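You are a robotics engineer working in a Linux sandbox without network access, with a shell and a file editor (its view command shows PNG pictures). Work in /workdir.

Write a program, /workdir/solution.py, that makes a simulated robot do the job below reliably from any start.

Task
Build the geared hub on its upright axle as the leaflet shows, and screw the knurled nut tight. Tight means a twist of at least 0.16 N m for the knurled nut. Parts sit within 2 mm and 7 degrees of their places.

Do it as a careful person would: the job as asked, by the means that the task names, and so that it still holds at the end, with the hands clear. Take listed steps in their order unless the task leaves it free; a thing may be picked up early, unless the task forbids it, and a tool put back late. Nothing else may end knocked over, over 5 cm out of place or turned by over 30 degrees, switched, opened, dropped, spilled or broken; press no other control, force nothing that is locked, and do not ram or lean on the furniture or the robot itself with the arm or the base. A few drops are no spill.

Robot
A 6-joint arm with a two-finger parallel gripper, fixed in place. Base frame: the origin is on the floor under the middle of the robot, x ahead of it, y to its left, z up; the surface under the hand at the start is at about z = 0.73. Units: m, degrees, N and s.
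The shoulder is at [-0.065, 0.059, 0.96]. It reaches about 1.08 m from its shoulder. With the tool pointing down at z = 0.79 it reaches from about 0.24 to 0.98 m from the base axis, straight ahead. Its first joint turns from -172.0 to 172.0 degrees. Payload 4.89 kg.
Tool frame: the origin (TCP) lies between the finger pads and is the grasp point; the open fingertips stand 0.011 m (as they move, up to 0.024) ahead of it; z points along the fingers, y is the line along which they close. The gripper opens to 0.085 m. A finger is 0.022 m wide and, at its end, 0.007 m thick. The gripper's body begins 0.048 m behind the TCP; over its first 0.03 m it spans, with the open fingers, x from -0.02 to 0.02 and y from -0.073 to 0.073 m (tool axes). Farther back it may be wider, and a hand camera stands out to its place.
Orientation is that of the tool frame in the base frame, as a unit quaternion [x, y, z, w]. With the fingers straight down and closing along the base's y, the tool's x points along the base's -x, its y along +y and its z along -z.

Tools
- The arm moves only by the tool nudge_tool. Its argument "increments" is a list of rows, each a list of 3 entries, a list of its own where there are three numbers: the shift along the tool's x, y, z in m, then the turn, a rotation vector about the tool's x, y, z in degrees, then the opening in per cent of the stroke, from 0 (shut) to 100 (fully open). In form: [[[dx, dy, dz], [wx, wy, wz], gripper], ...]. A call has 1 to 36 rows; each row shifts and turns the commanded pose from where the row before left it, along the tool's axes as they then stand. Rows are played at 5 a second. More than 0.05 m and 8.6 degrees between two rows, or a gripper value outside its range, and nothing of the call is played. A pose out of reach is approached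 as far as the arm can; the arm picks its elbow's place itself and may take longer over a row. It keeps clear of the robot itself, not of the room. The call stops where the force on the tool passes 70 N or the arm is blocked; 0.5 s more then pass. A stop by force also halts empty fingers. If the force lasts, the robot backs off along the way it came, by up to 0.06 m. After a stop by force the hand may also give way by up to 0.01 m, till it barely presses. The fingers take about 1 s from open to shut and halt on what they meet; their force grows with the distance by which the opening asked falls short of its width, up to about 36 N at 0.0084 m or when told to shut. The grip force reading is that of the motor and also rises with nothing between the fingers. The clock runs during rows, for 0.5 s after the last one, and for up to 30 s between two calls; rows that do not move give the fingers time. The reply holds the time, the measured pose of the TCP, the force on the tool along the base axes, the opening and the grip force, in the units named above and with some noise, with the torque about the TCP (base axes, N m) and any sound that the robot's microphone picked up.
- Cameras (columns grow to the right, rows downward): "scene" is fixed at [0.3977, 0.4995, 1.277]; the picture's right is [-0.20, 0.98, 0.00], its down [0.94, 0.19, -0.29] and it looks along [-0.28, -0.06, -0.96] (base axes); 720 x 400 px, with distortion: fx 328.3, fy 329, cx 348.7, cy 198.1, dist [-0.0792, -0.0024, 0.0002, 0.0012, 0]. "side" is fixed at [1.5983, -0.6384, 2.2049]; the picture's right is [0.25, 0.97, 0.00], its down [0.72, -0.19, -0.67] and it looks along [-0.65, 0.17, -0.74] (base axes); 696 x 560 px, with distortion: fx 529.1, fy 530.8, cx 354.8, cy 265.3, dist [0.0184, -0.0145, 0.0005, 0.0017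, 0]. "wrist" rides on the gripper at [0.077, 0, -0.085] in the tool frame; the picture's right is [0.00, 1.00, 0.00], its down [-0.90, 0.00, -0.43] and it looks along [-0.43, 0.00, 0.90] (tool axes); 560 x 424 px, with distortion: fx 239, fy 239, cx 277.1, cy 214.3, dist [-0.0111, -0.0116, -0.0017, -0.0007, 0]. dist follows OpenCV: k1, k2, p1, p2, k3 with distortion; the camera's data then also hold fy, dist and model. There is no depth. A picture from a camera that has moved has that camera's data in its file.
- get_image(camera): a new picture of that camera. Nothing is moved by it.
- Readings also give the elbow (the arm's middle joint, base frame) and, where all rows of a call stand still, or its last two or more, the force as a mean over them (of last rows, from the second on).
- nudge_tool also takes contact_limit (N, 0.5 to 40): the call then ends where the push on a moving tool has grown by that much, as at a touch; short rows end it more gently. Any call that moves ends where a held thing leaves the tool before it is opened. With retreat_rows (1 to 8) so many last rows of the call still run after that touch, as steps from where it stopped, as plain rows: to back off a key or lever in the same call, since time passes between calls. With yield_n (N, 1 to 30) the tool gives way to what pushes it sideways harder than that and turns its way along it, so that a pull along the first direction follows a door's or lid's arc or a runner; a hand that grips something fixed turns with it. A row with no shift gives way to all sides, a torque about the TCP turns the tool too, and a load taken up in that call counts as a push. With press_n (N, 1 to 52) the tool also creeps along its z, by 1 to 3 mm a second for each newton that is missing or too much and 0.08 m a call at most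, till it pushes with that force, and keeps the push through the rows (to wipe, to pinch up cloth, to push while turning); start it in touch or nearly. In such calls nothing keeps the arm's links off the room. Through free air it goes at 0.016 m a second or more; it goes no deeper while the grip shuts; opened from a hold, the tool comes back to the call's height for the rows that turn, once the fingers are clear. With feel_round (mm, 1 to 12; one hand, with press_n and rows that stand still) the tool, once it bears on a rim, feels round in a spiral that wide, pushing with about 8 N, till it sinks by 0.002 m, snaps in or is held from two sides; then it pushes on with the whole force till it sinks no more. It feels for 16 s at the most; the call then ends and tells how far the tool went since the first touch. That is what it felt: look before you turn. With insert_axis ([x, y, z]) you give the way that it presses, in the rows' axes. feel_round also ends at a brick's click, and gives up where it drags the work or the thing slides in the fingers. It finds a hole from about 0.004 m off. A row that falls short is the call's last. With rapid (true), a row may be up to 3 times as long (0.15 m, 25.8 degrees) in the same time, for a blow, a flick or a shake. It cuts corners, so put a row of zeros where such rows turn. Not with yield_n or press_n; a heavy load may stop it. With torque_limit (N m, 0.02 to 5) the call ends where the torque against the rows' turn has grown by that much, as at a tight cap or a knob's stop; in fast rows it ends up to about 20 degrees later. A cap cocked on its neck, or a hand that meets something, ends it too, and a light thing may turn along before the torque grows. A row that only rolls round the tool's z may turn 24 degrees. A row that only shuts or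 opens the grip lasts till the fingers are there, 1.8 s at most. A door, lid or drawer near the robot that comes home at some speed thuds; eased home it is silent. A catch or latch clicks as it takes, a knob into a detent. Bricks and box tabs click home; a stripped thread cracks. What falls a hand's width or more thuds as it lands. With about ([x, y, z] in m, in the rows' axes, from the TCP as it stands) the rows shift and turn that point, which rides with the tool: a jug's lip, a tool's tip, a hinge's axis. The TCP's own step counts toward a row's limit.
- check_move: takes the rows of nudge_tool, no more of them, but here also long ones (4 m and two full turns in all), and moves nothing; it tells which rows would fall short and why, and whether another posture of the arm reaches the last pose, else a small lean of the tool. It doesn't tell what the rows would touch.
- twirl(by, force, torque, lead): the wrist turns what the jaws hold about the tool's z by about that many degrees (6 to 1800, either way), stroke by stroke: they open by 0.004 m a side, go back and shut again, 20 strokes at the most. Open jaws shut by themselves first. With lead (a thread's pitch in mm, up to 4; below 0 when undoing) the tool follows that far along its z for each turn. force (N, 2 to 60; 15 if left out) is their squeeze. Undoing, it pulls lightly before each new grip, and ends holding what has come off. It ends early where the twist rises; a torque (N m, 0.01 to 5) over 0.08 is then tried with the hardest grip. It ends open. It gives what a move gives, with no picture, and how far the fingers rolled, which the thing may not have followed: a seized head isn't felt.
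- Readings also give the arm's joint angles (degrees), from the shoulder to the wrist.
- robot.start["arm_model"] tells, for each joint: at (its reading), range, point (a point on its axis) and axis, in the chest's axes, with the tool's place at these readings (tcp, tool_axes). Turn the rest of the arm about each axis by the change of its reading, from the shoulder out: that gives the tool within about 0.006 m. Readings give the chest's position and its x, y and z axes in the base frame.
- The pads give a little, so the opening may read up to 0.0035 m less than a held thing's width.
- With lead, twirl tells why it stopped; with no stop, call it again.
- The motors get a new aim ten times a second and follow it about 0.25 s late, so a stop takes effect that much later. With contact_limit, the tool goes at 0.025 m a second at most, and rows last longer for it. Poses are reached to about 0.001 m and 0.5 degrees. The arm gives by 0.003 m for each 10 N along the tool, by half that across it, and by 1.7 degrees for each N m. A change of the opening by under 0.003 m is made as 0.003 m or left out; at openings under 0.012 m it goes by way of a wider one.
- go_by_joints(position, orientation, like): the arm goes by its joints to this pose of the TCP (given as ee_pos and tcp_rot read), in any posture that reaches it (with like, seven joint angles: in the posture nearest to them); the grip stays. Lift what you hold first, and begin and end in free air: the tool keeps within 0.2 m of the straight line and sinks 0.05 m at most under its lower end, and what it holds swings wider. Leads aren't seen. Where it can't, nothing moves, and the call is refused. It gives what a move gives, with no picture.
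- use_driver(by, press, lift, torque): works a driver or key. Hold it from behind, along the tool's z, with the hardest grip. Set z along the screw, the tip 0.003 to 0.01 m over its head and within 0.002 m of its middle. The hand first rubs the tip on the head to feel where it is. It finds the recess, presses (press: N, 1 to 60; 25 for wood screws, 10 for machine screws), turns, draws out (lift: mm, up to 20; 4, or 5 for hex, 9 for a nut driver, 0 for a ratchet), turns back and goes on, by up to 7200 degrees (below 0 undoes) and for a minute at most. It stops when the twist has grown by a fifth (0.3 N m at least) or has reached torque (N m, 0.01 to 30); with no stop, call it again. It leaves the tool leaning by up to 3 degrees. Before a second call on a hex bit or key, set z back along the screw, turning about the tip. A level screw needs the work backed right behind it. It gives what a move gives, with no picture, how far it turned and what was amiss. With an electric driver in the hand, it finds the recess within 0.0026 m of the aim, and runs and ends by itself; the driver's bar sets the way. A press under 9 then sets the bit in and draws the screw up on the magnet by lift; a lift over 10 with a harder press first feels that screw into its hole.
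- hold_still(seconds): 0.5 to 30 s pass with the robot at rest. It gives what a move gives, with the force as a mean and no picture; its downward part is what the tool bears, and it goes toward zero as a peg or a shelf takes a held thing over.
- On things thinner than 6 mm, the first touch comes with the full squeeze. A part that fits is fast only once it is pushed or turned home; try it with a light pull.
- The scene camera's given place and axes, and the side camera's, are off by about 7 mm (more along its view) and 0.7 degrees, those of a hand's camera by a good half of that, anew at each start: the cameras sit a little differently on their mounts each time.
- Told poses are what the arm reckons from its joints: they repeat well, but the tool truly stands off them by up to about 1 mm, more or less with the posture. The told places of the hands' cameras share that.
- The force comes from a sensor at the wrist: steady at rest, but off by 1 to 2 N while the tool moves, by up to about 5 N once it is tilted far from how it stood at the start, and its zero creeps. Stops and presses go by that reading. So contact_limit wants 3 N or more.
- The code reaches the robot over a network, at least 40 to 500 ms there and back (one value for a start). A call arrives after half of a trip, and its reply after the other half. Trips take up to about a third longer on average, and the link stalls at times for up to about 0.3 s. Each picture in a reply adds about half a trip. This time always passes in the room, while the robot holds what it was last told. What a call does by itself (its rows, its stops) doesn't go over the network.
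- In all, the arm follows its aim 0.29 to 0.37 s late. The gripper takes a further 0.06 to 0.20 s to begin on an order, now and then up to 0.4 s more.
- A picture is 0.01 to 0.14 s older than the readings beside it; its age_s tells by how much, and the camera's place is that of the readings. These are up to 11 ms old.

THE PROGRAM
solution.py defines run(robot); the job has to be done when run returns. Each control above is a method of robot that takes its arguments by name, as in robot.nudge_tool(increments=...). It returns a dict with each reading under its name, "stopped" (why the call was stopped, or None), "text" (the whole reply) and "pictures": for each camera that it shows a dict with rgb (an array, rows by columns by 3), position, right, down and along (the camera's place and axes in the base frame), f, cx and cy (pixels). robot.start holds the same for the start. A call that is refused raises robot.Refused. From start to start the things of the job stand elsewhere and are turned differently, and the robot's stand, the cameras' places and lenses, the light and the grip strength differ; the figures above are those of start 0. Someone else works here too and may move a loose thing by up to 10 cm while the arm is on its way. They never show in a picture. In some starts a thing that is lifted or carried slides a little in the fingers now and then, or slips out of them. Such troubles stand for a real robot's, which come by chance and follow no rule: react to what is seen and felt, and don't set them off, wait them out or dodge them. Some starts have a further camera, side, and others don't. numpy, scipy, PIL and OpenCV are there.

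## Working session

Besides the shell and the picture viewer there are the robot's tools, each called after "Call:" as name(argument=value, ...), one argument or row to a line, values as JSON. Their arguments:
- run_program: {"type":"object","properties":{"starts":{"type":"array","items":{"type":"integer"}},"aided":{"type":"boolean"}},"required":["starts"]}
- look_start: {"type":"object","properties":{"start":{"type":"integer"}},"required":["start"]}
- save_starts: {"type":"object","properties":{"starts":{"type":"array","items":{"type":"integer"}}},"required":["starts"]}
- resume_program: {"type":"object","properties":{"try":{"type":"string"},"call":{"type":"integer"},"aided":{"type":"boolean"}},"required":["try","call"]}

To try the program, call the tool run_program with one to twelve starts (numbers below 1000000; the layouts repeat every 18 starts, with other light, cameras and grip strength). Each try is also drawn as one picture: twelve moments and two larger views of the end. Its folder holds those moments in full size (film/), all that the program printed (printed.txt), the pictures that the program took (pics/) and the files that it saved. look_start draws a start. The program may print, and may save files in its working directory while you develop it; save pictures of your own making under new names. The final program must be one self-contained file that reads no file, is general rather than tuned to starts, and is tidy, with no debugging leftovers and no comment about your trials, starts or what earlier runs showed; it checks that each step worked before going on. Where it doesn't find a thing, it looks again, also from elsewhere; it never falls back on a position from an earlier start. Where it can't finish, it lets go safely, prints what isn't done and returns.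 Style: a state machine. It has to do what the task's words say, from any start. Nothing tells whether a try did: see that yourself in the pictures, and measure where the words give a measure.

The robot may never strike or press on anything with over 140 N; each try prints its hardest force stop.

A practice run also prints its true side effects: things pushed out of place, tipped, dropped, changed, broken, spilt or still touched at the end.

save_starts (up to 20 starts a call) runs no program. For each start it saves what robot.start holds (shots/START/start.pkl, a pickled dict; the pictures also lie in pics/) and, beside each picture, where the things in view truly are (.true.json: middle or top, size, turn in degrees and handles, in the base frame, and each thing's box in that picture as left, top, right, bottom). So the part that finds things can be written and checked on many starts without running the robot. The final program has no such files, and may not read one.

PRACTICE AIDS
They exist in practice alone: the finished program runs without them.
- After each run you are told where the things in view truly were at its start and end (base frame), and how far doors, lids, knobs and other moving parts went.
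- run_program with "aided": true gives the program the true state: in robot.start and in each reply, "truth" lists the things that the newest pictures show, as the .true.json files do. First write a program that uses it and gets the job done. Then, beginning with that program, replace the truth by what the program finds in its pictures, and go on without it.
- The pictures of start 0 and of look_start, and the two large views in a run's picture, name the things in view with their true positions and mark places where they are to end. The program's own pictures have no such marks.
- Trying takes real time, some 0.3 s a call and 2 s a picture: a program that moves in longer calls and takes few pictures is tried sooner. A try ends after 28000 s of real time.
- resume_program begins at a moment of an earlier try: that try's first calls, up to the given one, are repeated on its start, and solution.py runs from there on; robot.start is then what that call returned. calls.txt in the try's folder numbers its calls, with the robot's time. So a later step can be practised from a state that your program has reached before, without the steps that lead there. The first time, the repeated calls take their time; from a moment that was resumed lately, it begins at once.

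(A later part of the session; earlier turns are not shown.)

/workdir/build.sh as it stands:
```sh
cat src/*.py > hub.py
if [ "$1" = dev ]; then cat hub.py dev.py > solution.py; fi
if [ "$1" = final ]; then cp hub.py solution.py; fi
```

```bash
cd /workdir && cat src/h_job.py; cat dev.py; cat lg.sh
```

```text
# ---------------------------------------------------------------------------- the job

STEPS = [(kind, slot) for kind in LEAFLET for slot in range(kind.count)]
TELLING_ORDER = [SHELL, RED, BLUE, CAGE, RING, PLATE, COVER, NUT, SLEEVE, CLUTCH, GEAR, PIN_IN_HOLDER, PIN]
BASE_LEVEL, SEAT_PLAY = 755.0, 1.4
FIT_FORCE, PRESS_FORCES, PRESS_TILT, NUT_TWIST = 11.0, (45.0, 56.0), -30.0, 0.24
PECKS = [Pose(size * heading(angle), rotation(twist * UP)) for size, angle, twist in
         ((0, 0, 0), (0, 0, 3), (1, 0, -3), (1, 180, 6), (1, 90, -6), (1, 270, 0), (1.8, 45, 0),
          (1.8, 225, 0), (1.8, 135, 0), (1.8, 315, 0))]


class State(Enum):
    FIND_FIXTURE = auto()
    CALIBRATE = auto()
    SURVEY = auto()
    SEARCH_NEARBY = auto()
    LOCATE = auto()
    GRASP = auto()
    SET_DOWN = auto()
    CARRY = auto()
    INSERT = auto()
    PRESS = auto()
    TIGHTEN = auto()
    VERIFY = auto()
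    AFTER_DROP = auto()
    BACK_OFF = auto()
    FINISH = auto()
    DONE = auto()


MOST_VISITS = {State.SURVEY: 4, State.LOCATE: 30, State.SEARCH_NEARBY: 12, State.GRASP: 14}


class Job:
    """The state machine: each state has a method of its name, which returns the next state."""

    def __init__(self, robot):
        self.arm, self.refused = Arm(robot), robot.Refused
        self.built, self.loose, self.doubted, self.stands, self.holders = [], [], [], [], []
        self.carrier = Pose(np.zeros(3))
        self.part = self.held = self.last_seen = None
        self.visits = Counter()
        self.fixture_known = self.on_axle = self.felt_seat = self.missed = self.tight = False

    def advance(self, state):
        self.visits[state] += 1
        if self.visits[state] > MOST_VISITS.get(state, 8):
            print(f"Giving up: no progress in state {state.name}.")
            return State.FINISH
        try:
            return getattr(self, state.name.lower())()
        except Dropped:
            return State.AFTER_DROP
        except (Blocked, self.refused) as trouble:
            print(f"A move failed: {trouble}")
            return State.BACK_OFF

    # ---- what is known

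    @property
    def kind(self):
        return STEPS[len(self.built)][0]

    @property
    def seat(self):
        kind, slot = STEPS[len(self.built)]
        spin = bearing(self.carrier.R[:, 0])
        place = (kind.seat + kind.height / 2) * UP
        if kind.count > 1:
            place += self.carrier.p * [1, 1, 0] + PLANET_ORBIT * heading(spin + 90 * (slot - 1))
        return Pose(place, rotation((kind.phase + {GEAR: 2, PLATE: 1}.get(kind, 0) * spin) * UP))

    def posts(self, without=None):
        parts = [post_of(part) for part in self.built + self.loose if part is not without]
        holders = [(*place[:2], HOLDER_RADIUS, HOLDER_TOP) for place in self.holders]
        fixed = [post for post in holders + self.stands if without is None or length(without.pose.p[:2] - post[:2]) > 5]
        return AXLE + parts + fixed

    def doubts(self, part):
        return sum(overlap(part, other) for other in self.doubted if other.kind is part.kind)

    def other_way(self, part):
        """A turn of the hand that differs from that of the last failure at this place."""
        return (0, 55, -55)[self.doubts(part) % 3]

    def sightings(self, kind, views, area, step, number):
        """Where the views show this kind of part, best first; places that failed before count less."""
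        found = candidates(kind, views, area, step, number, self.built + self.loose)
        unclear = all(part.score < kind.sure + 0.15 for part in found)
        if unclear and kind is self.kind and kind.count == 1:
            found += tumbled_candidates(kind, masked(views, self.loose), area, self.posts())
        return apart(Part(kind, part.pose, part.score - 0.05 * self.doubts(part)) for part in found)

    def take_stock(self, kinds, views, area):
        """Adds to the loose parts those of these kinds that are missing and show in the views."""
        for kind in kinds:
            missing = kind.count - sum(part.kind.name == kind.name for part in self.built + self.loose)
            found = self.sightings(kind, views, area, 2.0, missing + 2) if missing else []
            self.loose += [part for part in found[:missing] if part.score > 0.65 * kind.sure]

    # ---- moves used by several states

    def travel(self, goal):
        points = hand_points(self.arm.opening)
        if self.held is not None:
            points = np.r_[points, self.held.placed(self.kind.body)]
        floor = max([HOLDER_TOP + 15] + [post_of(part)[3] for part in self.loose])
        self.arm.follow(plan_route(self.arm, goal, points, self.posts(), floor))

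    def open_wide(self):
        """Draws the hand up till there is room to open it fully."""
        if self.arm.opening < FULL_OPENING - 3:
            hand = np.r_[hand_points(self.arm.opening), hand_points(FULL_OPENING)]
            self.arm.lift(max(0, shortfall(self.arm.tool.placed(hand), self.posts(), 8.0)), 25.0)
            self.arm.set_opening(FULL_OPENING)

    def look_from(self, pose):
        self.open_wide()
        self.travel(self.arm.within_reach(pose))
        return self.arm.look()

    def look_down(self, x, y, yaw, height):
        axes = pointing(yaw, LOOK_DOWN)
        return self.look_from(Pose(vec(x, y, height) - axes @ CAMERA.p, axes))

    def look_closely(self, point, yaw):
        turns = sorted((-40, 40), key=lambda turn: abs(wrap(yaw + turn - yaw_and_tilt(self.arm.tool.R)[0])))
        return [self.look_from(plan_view(self.arm, point, yaw + turn, self.posts())) for turn in turns]

    def look_at_seat(self):
        seat, self.missed = self.seat, False
        yaw = np.clip(wrap(bearing(-seat.p) - 75) + 75, -50, 200) if self.kind.count > 1 else FACING_LEAFLET
        return self.look_closely(seat.p + self.kind.height / 2 * UP, yaw)

    def track_carrier(self, views):
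        """Notes where the cage has turned to, as long as its places show."""
        fitted_so_far = Counter(part.kind for part in self.built)
        if fitted_so_far[CAGE] and not fitted_so_far[PLATE]:
            looks = [ON_AXLE[GEAR] if slot < fitted_so_far[GEAR] else
                     ON_AXLE[PIN] if slot < fitted_so_far[PIN] else EMPTY_HOLE for slot in range(4)]
            spin = carrier_spin(self.carrier, looks, views)
            if abs(spin - bearing(self.carrier.R[:, 0])) > 1.5:
                self.carrier = Pose(self.carrier.p, rotation(spin * UP))

    def let_go(self):
        self.held = None
        self.arm.set_opening(self.kind.opening)

    # ---- states: finding things

    def find_fixture(self):
        """Sweeps the hand round the robot, first towards where the scene camera looks."""
        arm, site = self.arm, None
        if self.visits[State.FIND_FIXTURE] == 1:
            site = find_base(arm.first_view, BASE_LEVEL)
        arm.set_opening(FULL_OPENING)
        arm.site = Pose(np.zeros(3))
        start = bearing(arm.tool.p)
        side = 1 if wrap(bearing(arm.scene_aim(BASE_LEVEL)) - start) > 0 else -1
        for tilt, turn in itertools.product((20, -10), (0, 35, -35, 70, -70)):
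            if site is None:
                for yaw in np.linspace(bearing(arm.tool.p), start + side * turn, 2 + abs(turn) // 30)[1:]:
                    arm.move(Pose(570 * heading(yaw) + (BASE_LEVEL + 300) * UP, pointing(yaw, tilt)))
                site = find_base(arm.look(), BASE_LEVEL)
        if site is None:
            print("The axle's base plate was not found.")
            return State.FINISH
        arm.site = site
        return State.CALIBRATE

    def calibrate(self):
        arm, views = self.arm, []
        for yaw, tilt, height in ((90, 0, 210), (135, -20, 150), (180, 0, 100), (90, 25, 105),
                                  (0, 0, 100), (-60, 0, 100), (0, -25, 150)):
            arm.move(arm.within_reach(Pose(height * UP, pointing(yaw, tilt))))
            views.append(arm.look())
            if len(views) in (1, 7):
                shift, slip, match = calibrate(views)
                if match < 0.5 or length(arm.tool.p[:2]) > 80:
                    arm.move(Pose(250 * UP, pointing(FACING_LEAFLET)))
                    return State.FIND_FIXTURE
                arm.site, arm.mount = arm.site @ shift, arm.mount @ slip
                for view in views:
                    view.tool, view.mount = shift.inverse() @ view.tool, arm.mount
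        self.fixture_known = True
        return State.SURVEY

    def survey(self):
        again = (self.visits[State.SURVEY] - 1) % 3
        lines, height = ((-165, 40), (-120, 90), (-200, -30))[again], 268 - 15 * again
        places = list(itertools.product((-20, 140, 295), lines[:1])) + list(itertools.product((295, 140, -20), lines[1:]))
        views = [self.look_down(side * (x + 25 * again), y, 90 + 90 * side, height)
                 for side in (-1, 1) for x, y in places]
        self.loose = []
        self.take_stock(TELLING_ORDER, views, WORK_AREA)
        return State.LOCATE

    def search_nearby(self):
        x, y, _ = np.clip(self.last_seen, [-380, -170, 0], [420, 110, 0])
        views = [self.look_down(x + 45 * side, min(y + dy, 90), 90 + 40 * side, 235)
                 for side, dy in ((-1, 0), (-1, -70), (1, -70), (1, 40))]
        area = np.clip(self.last_seen[:2] + vec(-150, 150)[:, None], *WORK_AREA)
        self.take_stock([kind for kind in TELLING_ORDER if kind.name == self.kind.name], views, area)
        return State.LOCATE

    def locate(self):
        if self.missed:
            self.track_carrier(self.look_at_seat())
        guesses = [part for part in self.loose if part.kind.name == self.kind.name]
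        if not guesses:
            return State.SURVEY
        guess = max(guesses, key=lambda part: part.score)
        yaw = bearing(-guess.pose.axis) if 10 < guess.pose.lean < 75 else FACING_LEAFLET
        views = self.look_closely(guess.pose.p + guess.kind.height / 2 * UP, yaw + self.other_way(guess))
        self.loose.remove(guess)
        found = self.sightings(guess.kind, views, (guess.pose.p - 14, guess.pose.p + 14), 1.0, 2)
        if not found or found[0].score < self.kind.sure:
            self.doubted.append(guess)
            self.last_seen = guess.pose.p
            searched = self.visits[State.SEARCH_NEARBY] > 2 * self.visits[State.SURVEY] + 1
            return State.LOCATE if searched else State.SEARCH_NEARBY
        self.part = fitted(found[0], views)
        self.loose.append(self.part)
        return State.GRASP

    # ---- states: handling the part

    def close_on(self, grip):
        """Brings the open fingers down to a grip and shuts them. True if they hold the part."""
        if self.arm.settle(grip):
            if self.kind is PIN and self.part.pose.lean > 75:
                self.arm.sink_to(grip.p[2] - 4, 3.5)
                self.arm.lift(0.5)
            self.arm.grip()
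            if abs(self.arm.opening - self.kind.width) < 1.1:
                return True
            self.let_go()
        self.arm.lift(30)
        return False

    def grasp(self):
        arm, part, kind = self.arm, self.part, self.part.kind
        posts, facing = self.posts(without=part), FACING_LEAFLET + self.other_way(part)
        grip = plan_grip(arm, part, posts, facing, True) if part.pose.lean < 8 else None
        direct = grip is not None
        grip = grip if direct else plan_grip(arm, part, posts, facing, False)
        if grip is None:
            self.loose.remove(part)
            self.doubted.append(part)
            return State.VERIFY if self.on_axle else State.LOCATE
        self.travel(grip.raised(30))
        arm.set_opening(kind.opening)
        view = arm.look()
        seen = climb(kind, part.pose, [view], vec(1, 1, 0, 0, 0, 0))
        look_again = State.VERIFY if self.on_axle else State.LOCATE
        moved = length(seen.pose.p - part.pose.p) > (2.5 if direct else 4.0)
        if not self.on_axle and (moved or seen.score < 0.5 * kind.sure):
            return look_again
        if kind is PIN_IN_HOLDER:
            self.holders += [part.pose.p] * all(length(part.pose.p - place) > 8 for place in self.holders)
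        if not self.close_on(grip):
            self.doubted.append(part)
            return look_again
        self.held = arm.tool.inverse() @ part.pose
        self.held.p[1] = 0.0
        self.loose.remove(part)
        if self.on_axle and kind is NUT:
            return State.TIGHTEN
        rise = part.pose.p[2] - kind.height / 2 - ground(part.pose.p)
        if kind.on_stand and abs(rise - STAND_TOP) < 3:
            self.stands.append((*part.pose.p[:2], kind.radius, STAND_TOP + 3))
        self.on_axle = False
        arm.lift(25, 10.0)
        return State.CARRY if direct else State.SET_DOWN

    def set_down(self):
        arm, kind, posts = self.arm, self.kind, self.posts()
        spot, yaw = plan_spot(arm, arm.tool.p, posts), yaw_and_tilt(arm.tool.R)[0]
        goal = plan_setting(arm, kind, self.held, spot, yaw + vec(0, 45, -45, 90, -90, 135, -135, 180), posts)
        self.travel(goal.raised(22))
        arm.settle(goal.raised(11))
        arm.sink_to(goal.p[2] - (0.3 if kind is PIN else 3))
        self.let_go()
        self.loose.append(Part(kind, Pose(spot + kind.height / 2 * UP), 1.0))
        arm.lift(30)
        return State.LOCATE

    def tool_for(self, seat):
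        """The pose of the tool with the held part on a seat."""
        kind = self.kind
        if kind.count > 1:
            yaws = bearing(-self.seat.p) + vec(0, 6, -6, 12, -12)
        else:
            upright = pointing(0, level_tilt(kind, self.held)) @ self.held.R
            yaws = np.arange(0, 360, 360 / kind.fold if kind.fold else 15)
            yaws = yaws + bool(kind.fold) * (bearing(seat.R[:, 0]) - bearing(upright[:, 0]))
            yaws = sorted(yaws, key=lambda yaw: abs(wrap(yaw - FACING_LEAFLET)))
        return plan_setting(self.arm, kind, self.held, seat.p - kind.height / 2 * UP, yaws, [])

    def carry(self):
        kind = self.kind
        self.travel(self.tool_for(self.seat).raised(AXLE_TOP + 10 - kind.seat))
        slide, score = slide_in_hand(kind, self.held, self.arm.look())
        askew = kind is not PIN and (abs(slide) > 1.8 or score < 0.22)
        return State.SET_DOWN if askew and self.visits[State.CARRY] < 4 else State.INSERT

    def insert(self):
        arm, kind, goal = self.arm, self.kind, self.tool_for(self.seat)
        home, entry = goal.p[2] + kind.release, goal.p[2] + kind.entry - kind.seat
        for peck in PECKS:
            aim = Pose(self.seat.p + peck.p, peck.R) @ Pose(goal.p - self.seat.p, goal.R)
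            if arm.settle(aim.raised(entry + 2 - goal.p[2])):
                arm.sink_to(home - 3)
            if arm.tool.p[2] > entry + 4:
                break
            if kind.press or arm.tool.p[2] > home + SEAT_PLAY:
                arm.bear_down(home - 6 * bool(kind.press), FIT_FORCE)
            self.felt_seat = abs(arm.tool.p[2] - goal.p[2]) < SEAT_PLAY
            if arm.tool.p[2] < max(home + SEAT_PLAY, entry - 3):
                self.on_axle = True
                if kind is NUT:
                    return State.TIGHTEN
                self.let_go()
                return State.PRESS if kind.press else State.VERIFY
        arm.move(goal.raised(AXLE_TOP + 10 - kind.seat), 10.0)
        self.missed = kind in (PIN, GEAR, PLATE)
        return State.SET_DOWN

    def press(self):
        """Flat fingertips start a bearing straight; a tilted hand goes on where the axle is too long."""
        arm, kind = self.arm, self.kind
        force = PRESS_FORCES[self.visits[State.PRESS] > 1]
        for tilt in (0, PRESS_TILT) if kind.tilt else (0,):
            heel = vec(PAD_HALF * np.sign(tilt), 0, fingertip(kind.press))
            goals = [Pose((kind.seat + kind.height) * UP - axes @ heel, axes)
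                     for axes in pointing(FACING_LEAFLET + vec(0, 45, -45, 90, -90), np.full(5, tilt))]
            goal = next((goal for goal in goals if arm.reaches(goal.raised(60))), goals[0])
            lowest = max(goal.p[2] - 2, 0 if tilt else AXLE_TOP - PALM + 3.5)
            arm.move(goal.raised(kind.release + 16), 15.0)
            arm.set_opening(kind.press)
            if arm.settle(goal.raised(kind.release + 4)):
                arm.sink_to(lowest)
            arm.bear_down(lowest, force)
            self.felt_seat = abs(arm.tool.p[2] - goal.p[2]) < SEAT_PLAY
            arm.lift(12)
        return State.VERIFY

    def tighten(self):
        arm, self.held = self.arm, None
        if self.tight:
            arm.twirl(by=-720, lead=-1)
        for _ in range(6):
            self.tight = "rose to the torque" in arm.twirl(by=1800, lead=1, torque=NUT_TWIST)
            if arm.reading["stopped"] or self.tight:
                break
        return State.VERIFY

    def verify(self):
        """Looks whether the part is on its seat. Less proof will do where the hand has felt it there."""
        kind, seat, felt = self.kind, self.seat, self.felt_seat
        self.loose = [part for part in self.loose if length(part.pose.p[:2]) > PLANET_ORBIT + 4]
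        views, self.felt_seat = self.look_at_seat(), False
        part = search_over(kind, seat, views)
        if part.score < (0.15 if felt else kind.sure):
            self.on_axle, self.last_seen = False, seat.p
            return State.SEARCH_NEARBY
        high = kind.count == 1 and part.pose.p[2] - seat.p[2] > SEAT_PLAY + 0.6 * felt
        if high and kind.press:
            return State.PRESS
        turn = bearing(part.pose.R[:, 0]) - bearing(seat.R[:, 0])
        turned = kind in (CAGE, CLUTCH, SHELL) and not felt and abs(wrap(turn, 360 / kind.fold)) > 5
        if high or turned or (kind is NUT and not self.tight):
            self.part = Part(kind, Pose(part.pose.p, rotation(bearing(part.pose.R[:, 0]) * UP)), part.score)
            self.loose.append(self.part)
            return State.GRASP
        self.built.append(Part(kind, seat))
        if kind is CAGE:
            self.carrier = Pose(part.pose.p, rotation(wrap(bearing(part.pose.R[:, 0]), 90) * UP))
        self.track_carrier(views)
        self.on_axle = False
        self.doubted.clear()
        self.visits.clear()
        print(f"The {kind.name} is in place.")
        return State.LOCATE if len(self.built) < len(STEPS) else State.FINISH

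    # ---- states: trouble and the end

    def after_drop(self):
        print(f"The {self.kind.name} slipped out of the fingers.")
        self.held, self.last_seen = None, self.arm.tool.p
        self.on_axle, self.felt_seat = length(self.last_seen[:2]) < 45, False
        self.open_wide()
        return State.VERIFY if self.on_axle else State.SEARCH_NEARBY

    def back_off(self):
        self.arm.lift(30)
        if not self.fixture_known:
            return State.FIND_FIXTURE
        if self.held is not None:
            return State.SET_DOWN
        return State.VERIFY if self.on_axle else State.LOCATE

    def finish(self):
        arm = self.arm
        try:
            if self.held is not None:
                self.set_down()
            if self.fixture_known:
                self.open_wide()
                self.travel(Pose(vec(0, -130, 220), pointing(FACING_LEAFLET)))
        except (Dropped, Blocked, self.refused):
            print("The hand could not go to its rest.")
        left = Counter(kind.name for kind, _ in STEPS[len(self.built):])
        if left:
            print("Not fitted: " + ", ".join(f"{count} x {name}" for name, count in left.items()) + ".")
        print("The hub is built and its nut is tight." if not left else "The nut is not tight.")
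        return State.DONE


def run(robot):
    job, state = Job(robot), State.FIND_FIXTURE
    while state is not State.DONE:
        state = job.advance(state)


# ============================================================================ DEV ONLY
import pickle, time, traceback
np.set_printoptions(precision=2, suppress=True, linewidth=220)
LOG = open('log.txt', 'w')
DEV = dict(n=0, truth={}, job=None, views=0, state='')
def log(*a):
    print(*a, file=LOG); LOG.flush()
def r2(x): return np.round(np.asarray(x, float), 2).tolist()
def spin_of(pose): return round(float(bearing(pose.R[:, 0])), 1)
def show(part): return '%s %s lean %.1f spin %.1f score %.2f' % (part.kind.name, r2(part.pose.p), part.pose.lean, spin_of(part.pose), part.score)
def truth_near(name, p):
    job = DEV['job']; T = [t for t in DEV.get('now') or [] if t['name'] == name]
    if not T: return ''
    inv = job.arm.site.inverse()
    t = min(T, key=lambda t: length(inv.placed(1e3 * vec(*t['centre'])[None])[0] - p))
    return 'TRUE %s tilt %s yaw %.0f' % (np.round(inv.placed(1e3 * vec(*t['centre'])[None])[0], 1).tolist(), t['tilt'], t['yaw'] - bearing(job.arm.site.R[:, 0]))
class Spy:
    def __init__(s, robot): s.r = robot; s.start = robot.start; s.Refused = robot.Refused
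    def __getattr__(s, name):
        def call(**kw):
            r = getattr(s.r, name)(**kw); DEV['n'] += 1
            if name == 'get_image':
                DEV['now'] = r.get('truth'); DEV['pic'] = r['pictures']['wrist']; return r
            arm = DEV['job'].arm; arm.reading = r; t = arm.tool
            extra = [l for l in r['text'].split('\n') if not any(l.startswith(k) for k in ('clock', 'ee_pos', 'tcp_rot', 'force', 'mean force', 'moment', 'gripper_', 'joint', 'elbow', 'chest'))]
            extra = ' '.join(extra).replace("the force on the tool changed by as much as was asked; the commanded pose now lies on the row's line, as far along as the tool got", 'TOUCH')
            log('      #%d t%.0f %s%s' % (DEV['n'], r['clock'], 'r%d' % len(kw['increments']) if 'increments' in kw else name, ''.join(' %s=%s' % (k[:5], v) for k, v in kw.items() if k not in ('increments', 'insert_axis'))), r2(t.p), np.round(yaw_and_tilt(t.R), 1).tolist(), 'w%.1f' % arm.opening, 'F', np.round(arm.site.R.T @ r['force'], 1).tolist(), 'Mz', r['moment'][2], extra)
            return r
        return call
_look = Arm.look
def look(self):
    v = _look(self); job = DEV['job']; DEV['views'] += 1; v.n = DEV['views']
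    pic = dict(DEV['pic']); pic['rgb'] = cv2.imencode('.png', np.asarray(pic['rgb'])[..., ::-1])[1]
    pickle.dump(dict(pic=pic, tool=(v.tool.p, v.tool.R), mount=(v.mount.p, v.mount.R), site=(self.site.p, self.site.R), opening=self.opening, truth=DEV.get('now'), state=DEV['state'], step=len(job.built), held=None if job.held is None else (job.held.p, job.held.R), call=DEV['n']), open('v%03d.pkl' % v.n, 'wb'))
    log('      view', v.n)
    return v
Arm.look = look
_advance = Job.advance
def advance(self, state):
    DEV['job'] = self; DEV['state'] = state.name; t0 = time.process_time()
    log('%s step %d %s call %d' % (state.name, len(self.built), self.kind.name if len(self.built) < len(STEPS) else '', DEV['n']))
    pickle.dump({k: v for k, v in flat(self).items()}, open('s%04d_%s.pkl' % (DEV['n'], state.name), 'wb'))
    try: nxt = _advance(self, state)
    except Exception:
        log(traceback.format_exc()); print(traceback.format_exc()); return State.DONE
    if state is State.AFTER_DROP: log('  dropped at', r2(self.last_seen))
    if state is State.SEARCH_NEARBY: log('  truth', truth_near(self.kind.name, self.last_seen))
    if state is State.CALIBRATE: log('  site', r2(self.arm.site.p), spin_of(self.arm.site), 'mount', r2(self.arm.mount.p - CAMERA.p))
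    if state in (State.SURVEY, State.SEARCH_NEARBY):
        for p in self.loose:
            if state is State.SURVEY or p.kind.name == self.kind.name: log('  loose', show(p))
    if state is State.LOCATE and nxt is State.GRASP: log('  located', show(self.part), truth_near(self.kind.name, self.part.pose.p))
    if self.held is not None and state is State.GRASP: log('  held', r2(self.held.p), 'level tilt %.1f' % level_tilt(self.kind, self.held))
    log('  cpu %.1f' % (time.process_time() - t0))
    return nxt
Job.advance = advance
KINDS = dict(zip('RED CAGE PIN GEAR PLATE RING CLUTCH SHELL BLUE COVER SLEEVE NUT PIH'.split(), LEAFLET + [PIN_IN_HOLDER]))
def pack(x):
    if isinstance(x, Kind): return ('Kind', [k for k, v in KINDS.items() if v is x][0])
    if isinstance(x, Part): return ('Part', [k for k, v in KINDS.items() if v is x.kind][0], pack(x.pose), x.score)
    if isinstance(x, Pose): return ('Pose', x.p, x.R)
    if isinstance(x, list): return [pack(y) for y in x]
    return x
def unpack(x):
    if isinstance(x, tuple) and len(x) and isinstance(x[0], str):
        return KINDS[x[1]] if x[0] == 'Kind' else Part(KINDS[x[1]], unpack(x[2]), x[3]) if x[0] == 'Part' else Pose(x[1], x[2])
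    if isinstance(x, list): return [unpack(y) for y in x]
    return x
def flat(job):
    d = {k: pack(v) for k, v in vars(job).items() if k not in ('arm', 'refused', 'close_views', 'visits', 'part')}
    d['part'] = job.loose.index(job.part) if job.part in job.loose else None
    d['arm'] = {k: pack(getattr(job.arm, k)) for k in ('site', 'mount', 'stroke', 'held_width', 'biases')}
    return d
_climb = climb
def climb(kind, pose, views, spread):
    part = _climb(kind, pose, views, spread)
    if len(views) == 1: log('  climb', r2((part.pose.p - pose.p) @ views[0].tool.R), 'score %.2f' % part.score, truth_near(kind.name, pose.p))
    return part
_slide = slide_in_hand
def slide_in_hand(kind, held, view):
    r = _slide(kind, held, view); log('  slide', r2(r), 'at', np.round((view.tool @ held).p, 1).tolist(), truth_near(kind.name, (view.tool @ held).p)); return r
_spin = carrier_spin
def carrier_spin(carrier, looks, views):
    r = _spin(carrier, looks, views); log('  carrier %.1f' % r, truth_near(CAGE.name, vec(0, 0, 40))); return r
_search_over = search_over
def search_over(kind, seat, views):
    part = _search_over(kind, seat, views)
    log('  over', show(part), 'off', r2(part.pose.p - seat.p), truth_near(kind.name, seat.p))
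    return part
_calibrate = calibrate
def calibrate(views):
    r = _calibrate(views); log('  calib', r2(r[0].p), r2(r[1].p), '%.2f' % r[2]); return r
RESUME = None
def run(robot):
    spy = Spy(robot)
    if RESUME:
        spy.start = dict(robot.start); spy.start.update(robot.hold_still(seconds=0.5)); spy.start['pictures'] = robot.get_image(camera='wrist')['pictures']
        spy.start.setdefault('arm_model', dict(point=[[-0.065, 0.059, 0.0]]))
    job, state = Job(spy), State.FIND_FIXTURE
    if RESUME:
        d, state = RESUME[0], State[RESUME[1]]; DEV['n'] = RESUME[2]
        for k, v in d.pop('arm').items(): setattr(job.arm, k, unpack(v))
        for k, v in d.items(): setattr(job, k, unpack(v))
        job.part = None if job.part is None else job.loose[job.part]
    while state is not State.DONE:
        state = job.advance(state)
# lg.sh run [from-regex] [n]: condensed log
grep -vE '^      view|  cpu [0-4]\.|^  loose' runs/$1/log.txt | awk '!/^      #/ || /stopped|press|twirl|feel|short/' | sed 's/planet //; s/conta=5.0 //; s/stopped in row/row/; s/^      //' | awk -v pat="${2:-.}" '$0~pat{f=1} f' | head -${3:-60} | cut -c1-${4:-190}
```

```bash
cd /workdir && cat t_job.py tl.py mkres.py ed.py; ls runs | tail -30; sh lg.sh 033_start53 'call 437' 30 200
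```

```text
from tl import *
exec(open('dev.py').read().split('KINDS = ')[1].split('def flat')[0].join(['KINDS = ','']))
class R: Refused=KeyError
def job_at(run,call,state):
    r=R(); r.start=ld('shots/%d/start.pkl'%(int(run.split('start')[1])%18)); job=Job(r); d=ld(f'runs/{run}/s{call:04d}_{state}.pkl')
    for k,v in d.pop('arm').items(): setattr(job.arm,k,unpack(v))
    for k,v in d.items(): setattr(job,k,unpack(v))
    job.part=None if job.part is None else job.loose[job.part]
    return job
# test helpers
from hub import *
import hub, pickle, glob, os, time, sys
from util import montage, ld
np.set_printoptions(precision=2,suppress=True,linewidth=220)
def toolpose(c,mode='mix'):
    R=Rotation.from_quat(c['tcp_rot']).as_matrix(); p=np.array(c['ee_pos'])*1e3
    u,_,vt=np.linalg.svd(np.column_stack([c['right'],c['down'],c['along']])); C=u@vt
    if mode=='ee': return Pose(p,R)
    if mode=='mix': return Pose(p,C@CAMERA.R.T)
    return Pose(np.array(c['position'])*1e3,C)@CAMERA.inverse()
def mk(c,site=None,mount=CAMERA,mode='cam'):
    t=toolpose(c,mode); return View(c,t if site is None else site.inverse()@t,mount,c['w']*1e3)
CAL=pickle.load(open('cal.pkl','rb')) if os.path.exists('cal.pkl') else {}
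def dv(s,n):
    site,mount=CAL[s]; c=ld(f'data/{s}/{n}.pkl'); v=mk(c,site,mount); v.rgb=c['rgb']; return v
def local(s,t):
    d=ld(f'data/{s}/items.pkl'); return rotation(-d['yaw']*UP)@(np.array(t['centre'])-d['O'])*1e3-742*UP
def rectify(v,pose,half,size=300,z=0,gamma=.7):
    g=np.linspace(-half,half,size); x,y=np.meshgrid(g,-g)
    px=v.project(pose.placed(np.stack([x,y,0*x+z],-1).reshape(-1,3))).reshape(size,size,2)
    im=v.sample(np.ascontiguousarray(v.rgb[...,::-1]),px,cv2.INTER_CUBIC); return (255*(im/255.)**gamma).astype('u1')
def truths(s):
    d=ld(f'data/{s}/items.pkl'); out=[]
    for t in d['truth']:
        if any(k in t['name'] for k in('bearing','planet','cage plate','gear ring','clutch','hub shell','dust cover','sleeve','knurled')) and t['centre'][2]>.7:
            out.append((t['name'],local(s,t),t['yaw']-d['yaw'],t['tilt']))
    return out
def allviews(s,pre='hles'):
    return {os.path.basename(f)[:-4]:dv(s,os.path.basename(f)[:-4]) for f in sorted(glob.glob(f'data/{s}/[{pre}]*.pkl'))}
KIND={k.name:k for k in getattr(hub,'LEAFLET',[])}
def draw(v,kind,pose,half=40,size=300,marked=True,text=''):
    px,n,vis=kind.edges(pose,v,marked); c=v.project(pose.p); s=size/(2*half)
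    M=np.array([[s,0,size/2-s*c[0]],[0,s,size/2-s*c[1]]]); im=cv2.warpAffine(np.ascontiguousarray(v.rgb[...,::-1]),M,(size,size),flags=cv2.INTER_CUBIC)
    im=(255*(im/255.)**.75).astype('u1')
    for q,o in zip(px[vis],v.shows(px)[vis]): cv2.circle(im,tuple(((q*s+M[:,2])*8).round().astype(int).tolist()),8,(0,255,0) if o else (0,0,255),-1,cv2.LINE_AA,3)
    cv2.putText(im,text,(2,12),0,.45,(0,0,255),1); return im
def rv(run,n):
    d=ld(f'runs/{run}/v{n:03d}.pkl'); pic=dict(d['pic']); pic['rgb']=cv2.imdecode(pic['rgb'],1)[...,::-1].copy()
    v=View(pic,Pose(*d['tool']),Pose(*d['mount']),d['opening']); v.rgb=pic['rgb']; v.d=d; v.site=Pose(*d['site'])
    v.held=None if d['held'] is None else Pose(*d['held']); v.state=d['state']; v.step=d['step']
    v.truth=[(t['name'],v.site.inverse().placed(1e3*vec(*t['centre'])[None])[0],t['tilt'],t['yaw']-bearing(v.site.R[:,0])) for t in d['truth'] or []]
    return v
def index(run):
    out=[]
    for f in sorted(glob.glob(f'runs/{run}/v*.pkl')):
        d=ld(f); out.append((int(f[-7:-4]),d['state'],d['step']))
    return out
# mkres.py run call STATE [exp.py]: dev build that resumes a saved job state
import sys, os, pickle, base64
run, call, state = sys.argv[1], int(sys.argv[2]), sys.argv[3]
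os.system('sh build.sh dev')
s = open('solution.py').read()
raw = open(f'runs/{run}/s{call:04d}_{state}.pkl', 'rb').read()
s = s.replace('RESUME = None', f"import base64\nRESUME = (pickle.loads(base64.b64decode({base64.b64encode(raw)!r})), {state!r}, {call})")
for f in sys.argv[4:]: s += '\n' + open(f).read()
open('solution.py', 'w').write(s)
def sub(path,*pairs):
    p='/workdir/'+path; s=open(p).read()
    for a,b in zip(pairs[::2],pairs[1::2]):
        assert s.count(a)==1,(path,s.count(a),a)
        s=s.replace(a,b)
    open(p,'w').write(s)
029_start15
029_start17
029_start3
029_start4
029_start5
029_start6
029_start8
029_start9
030_start9
031_start1
031_start14
031_start16
031_start2
031_start27
031_start3
031_start5
031_start6
032_start18
032_start22
032_start25
032_start26
032_start28
032_start29
032_start31
032_start33
033_start36
033_start43
033_start48
033_start49
033_start53
LOCATE step 5 pin call 437
  located pin [-37.79, -9.93, 15.08] lean 90.0 spin 43.1 score 0.84 TRUE [-36.0, -9.4, 16.8] tilt 90 yaw 42
GRASP step 5 pin call 443
LOCATE step 5 pin call 443
SURVEY step 5 pin call 443
  cpu 18.6
LOCATE step 5 pin call 479
  located pin [-91.24, 153.17, -9.54] lean 90.0 spin 88.7 score 0.57 
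GRASP step 5 pin call 485
LOCATE step 5 pin call 485
SURVEY step 5 pin call 485
  cpu 16.6
LOCATE step 5 pin call 521
SEARCH_NEARBY step 5 pin call 527
  truth TRUE [0.0, -14.6, 51.8] tilt 0 yaw -2
LOCATE step 5 pin call 539
  located pin [-36.56, -11.83, 15.34] lean 90.0 spin 42.9 score 0.78 TRUE [-36.0, -9.4, 16.8] tilt 90 yaw 42
GRASP step 5 pin call 545
LOCATE step 5 pin call 545
SURVEY step 5 pin call 545
  cpu 19.7
LOCATE step 5 pin call 581
  located pin [-182.07, 156.11, -9.53] lean 90.0 spin 75.0 score 0.37 
GRASP step 5 pin call 587
LOCATE step 5 pin call 587
SURVEY step 5 pin call 587
  cpu 18.6
LOCATE step 5 pin call 623
  located pin [-37.05, -11.29, 15.43] lean 90.0 spin 43.4 score 0.51 TRUE [-36.0, -9.4, 16.8] tilt 90 yaw 42
GRASP step 5 pin call 629
```

```bash
cd /workdir && sh build.sh && awk 'length>110{print FILENAME":"FNR": "length}' src/*.py; python - <<'E'
import ast,re,collections
s=open('hub.py').read(); t=ast.parse(s)
names=collections.Counter(re.findall(r'[A-Za-z_][A-Za-z_0-9]*',s))
print([n for n,c in names.items() if c==1 and (n.isupper() or '_' in n)])
for n in ast.walk(t):
    if isinstance(n,(ast.FunctionDef,ast.ClassDef)) and names[n.name]==1: print('once',n.name)
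E
python -m pyflakes hub.py 2>&1 | head; python -m pycodestyle --version 2>&1 | head -1; python -m black --version 2>&1 | head -1; nproc
```

```text
src/b_view.py:21: 115
src/d_parts.py:68: 113
src/d_parts.py:109: 118
src/d_parts.py:131: 116
src/d_parts.py:138: 115
src/d_parts.py:142: 115
src/e_search.py:63: 115
src/e_search.py:105: 118
src/e_search.py:152: 115
src/e_search.py:301: 112
src/f_arm.py:125: 112
src/h_job.py:78: 120
src/h_job.py:193: 122
['from_rotvec', 'default_factory', '__matmul__', '__getitem__', 'TCP', 'CV_32F', 'INTER_LINEAR', 'INTER_NEAREST', 'INTER_CUBIC', 'MORPH_OPEN', 'MORPH_CLOSE', 'RETR_EXTERNAL', 'CHAIN_APPROX_NONE', '__post_init__', 'arm_model', 'from_quat', 'tcp_rot', 'gripper_width', 'get_image', 'column_stack', 'as_rotvec', 'nudge_tool', 'find_fixture', 'search_nearby', 'after_drop', 'back_off']
once __matmul__
once __getitem__
once __post_init__
once find_fixture
once survey
once search_nearby
once locate
once grasp
once carry
once insert
once tighten
once verify
once after_drop
once back_off
once finish
python3.13: No module named pyflakes
python3.13: No module named pycodestyle
python3.13: No module named black
2
```

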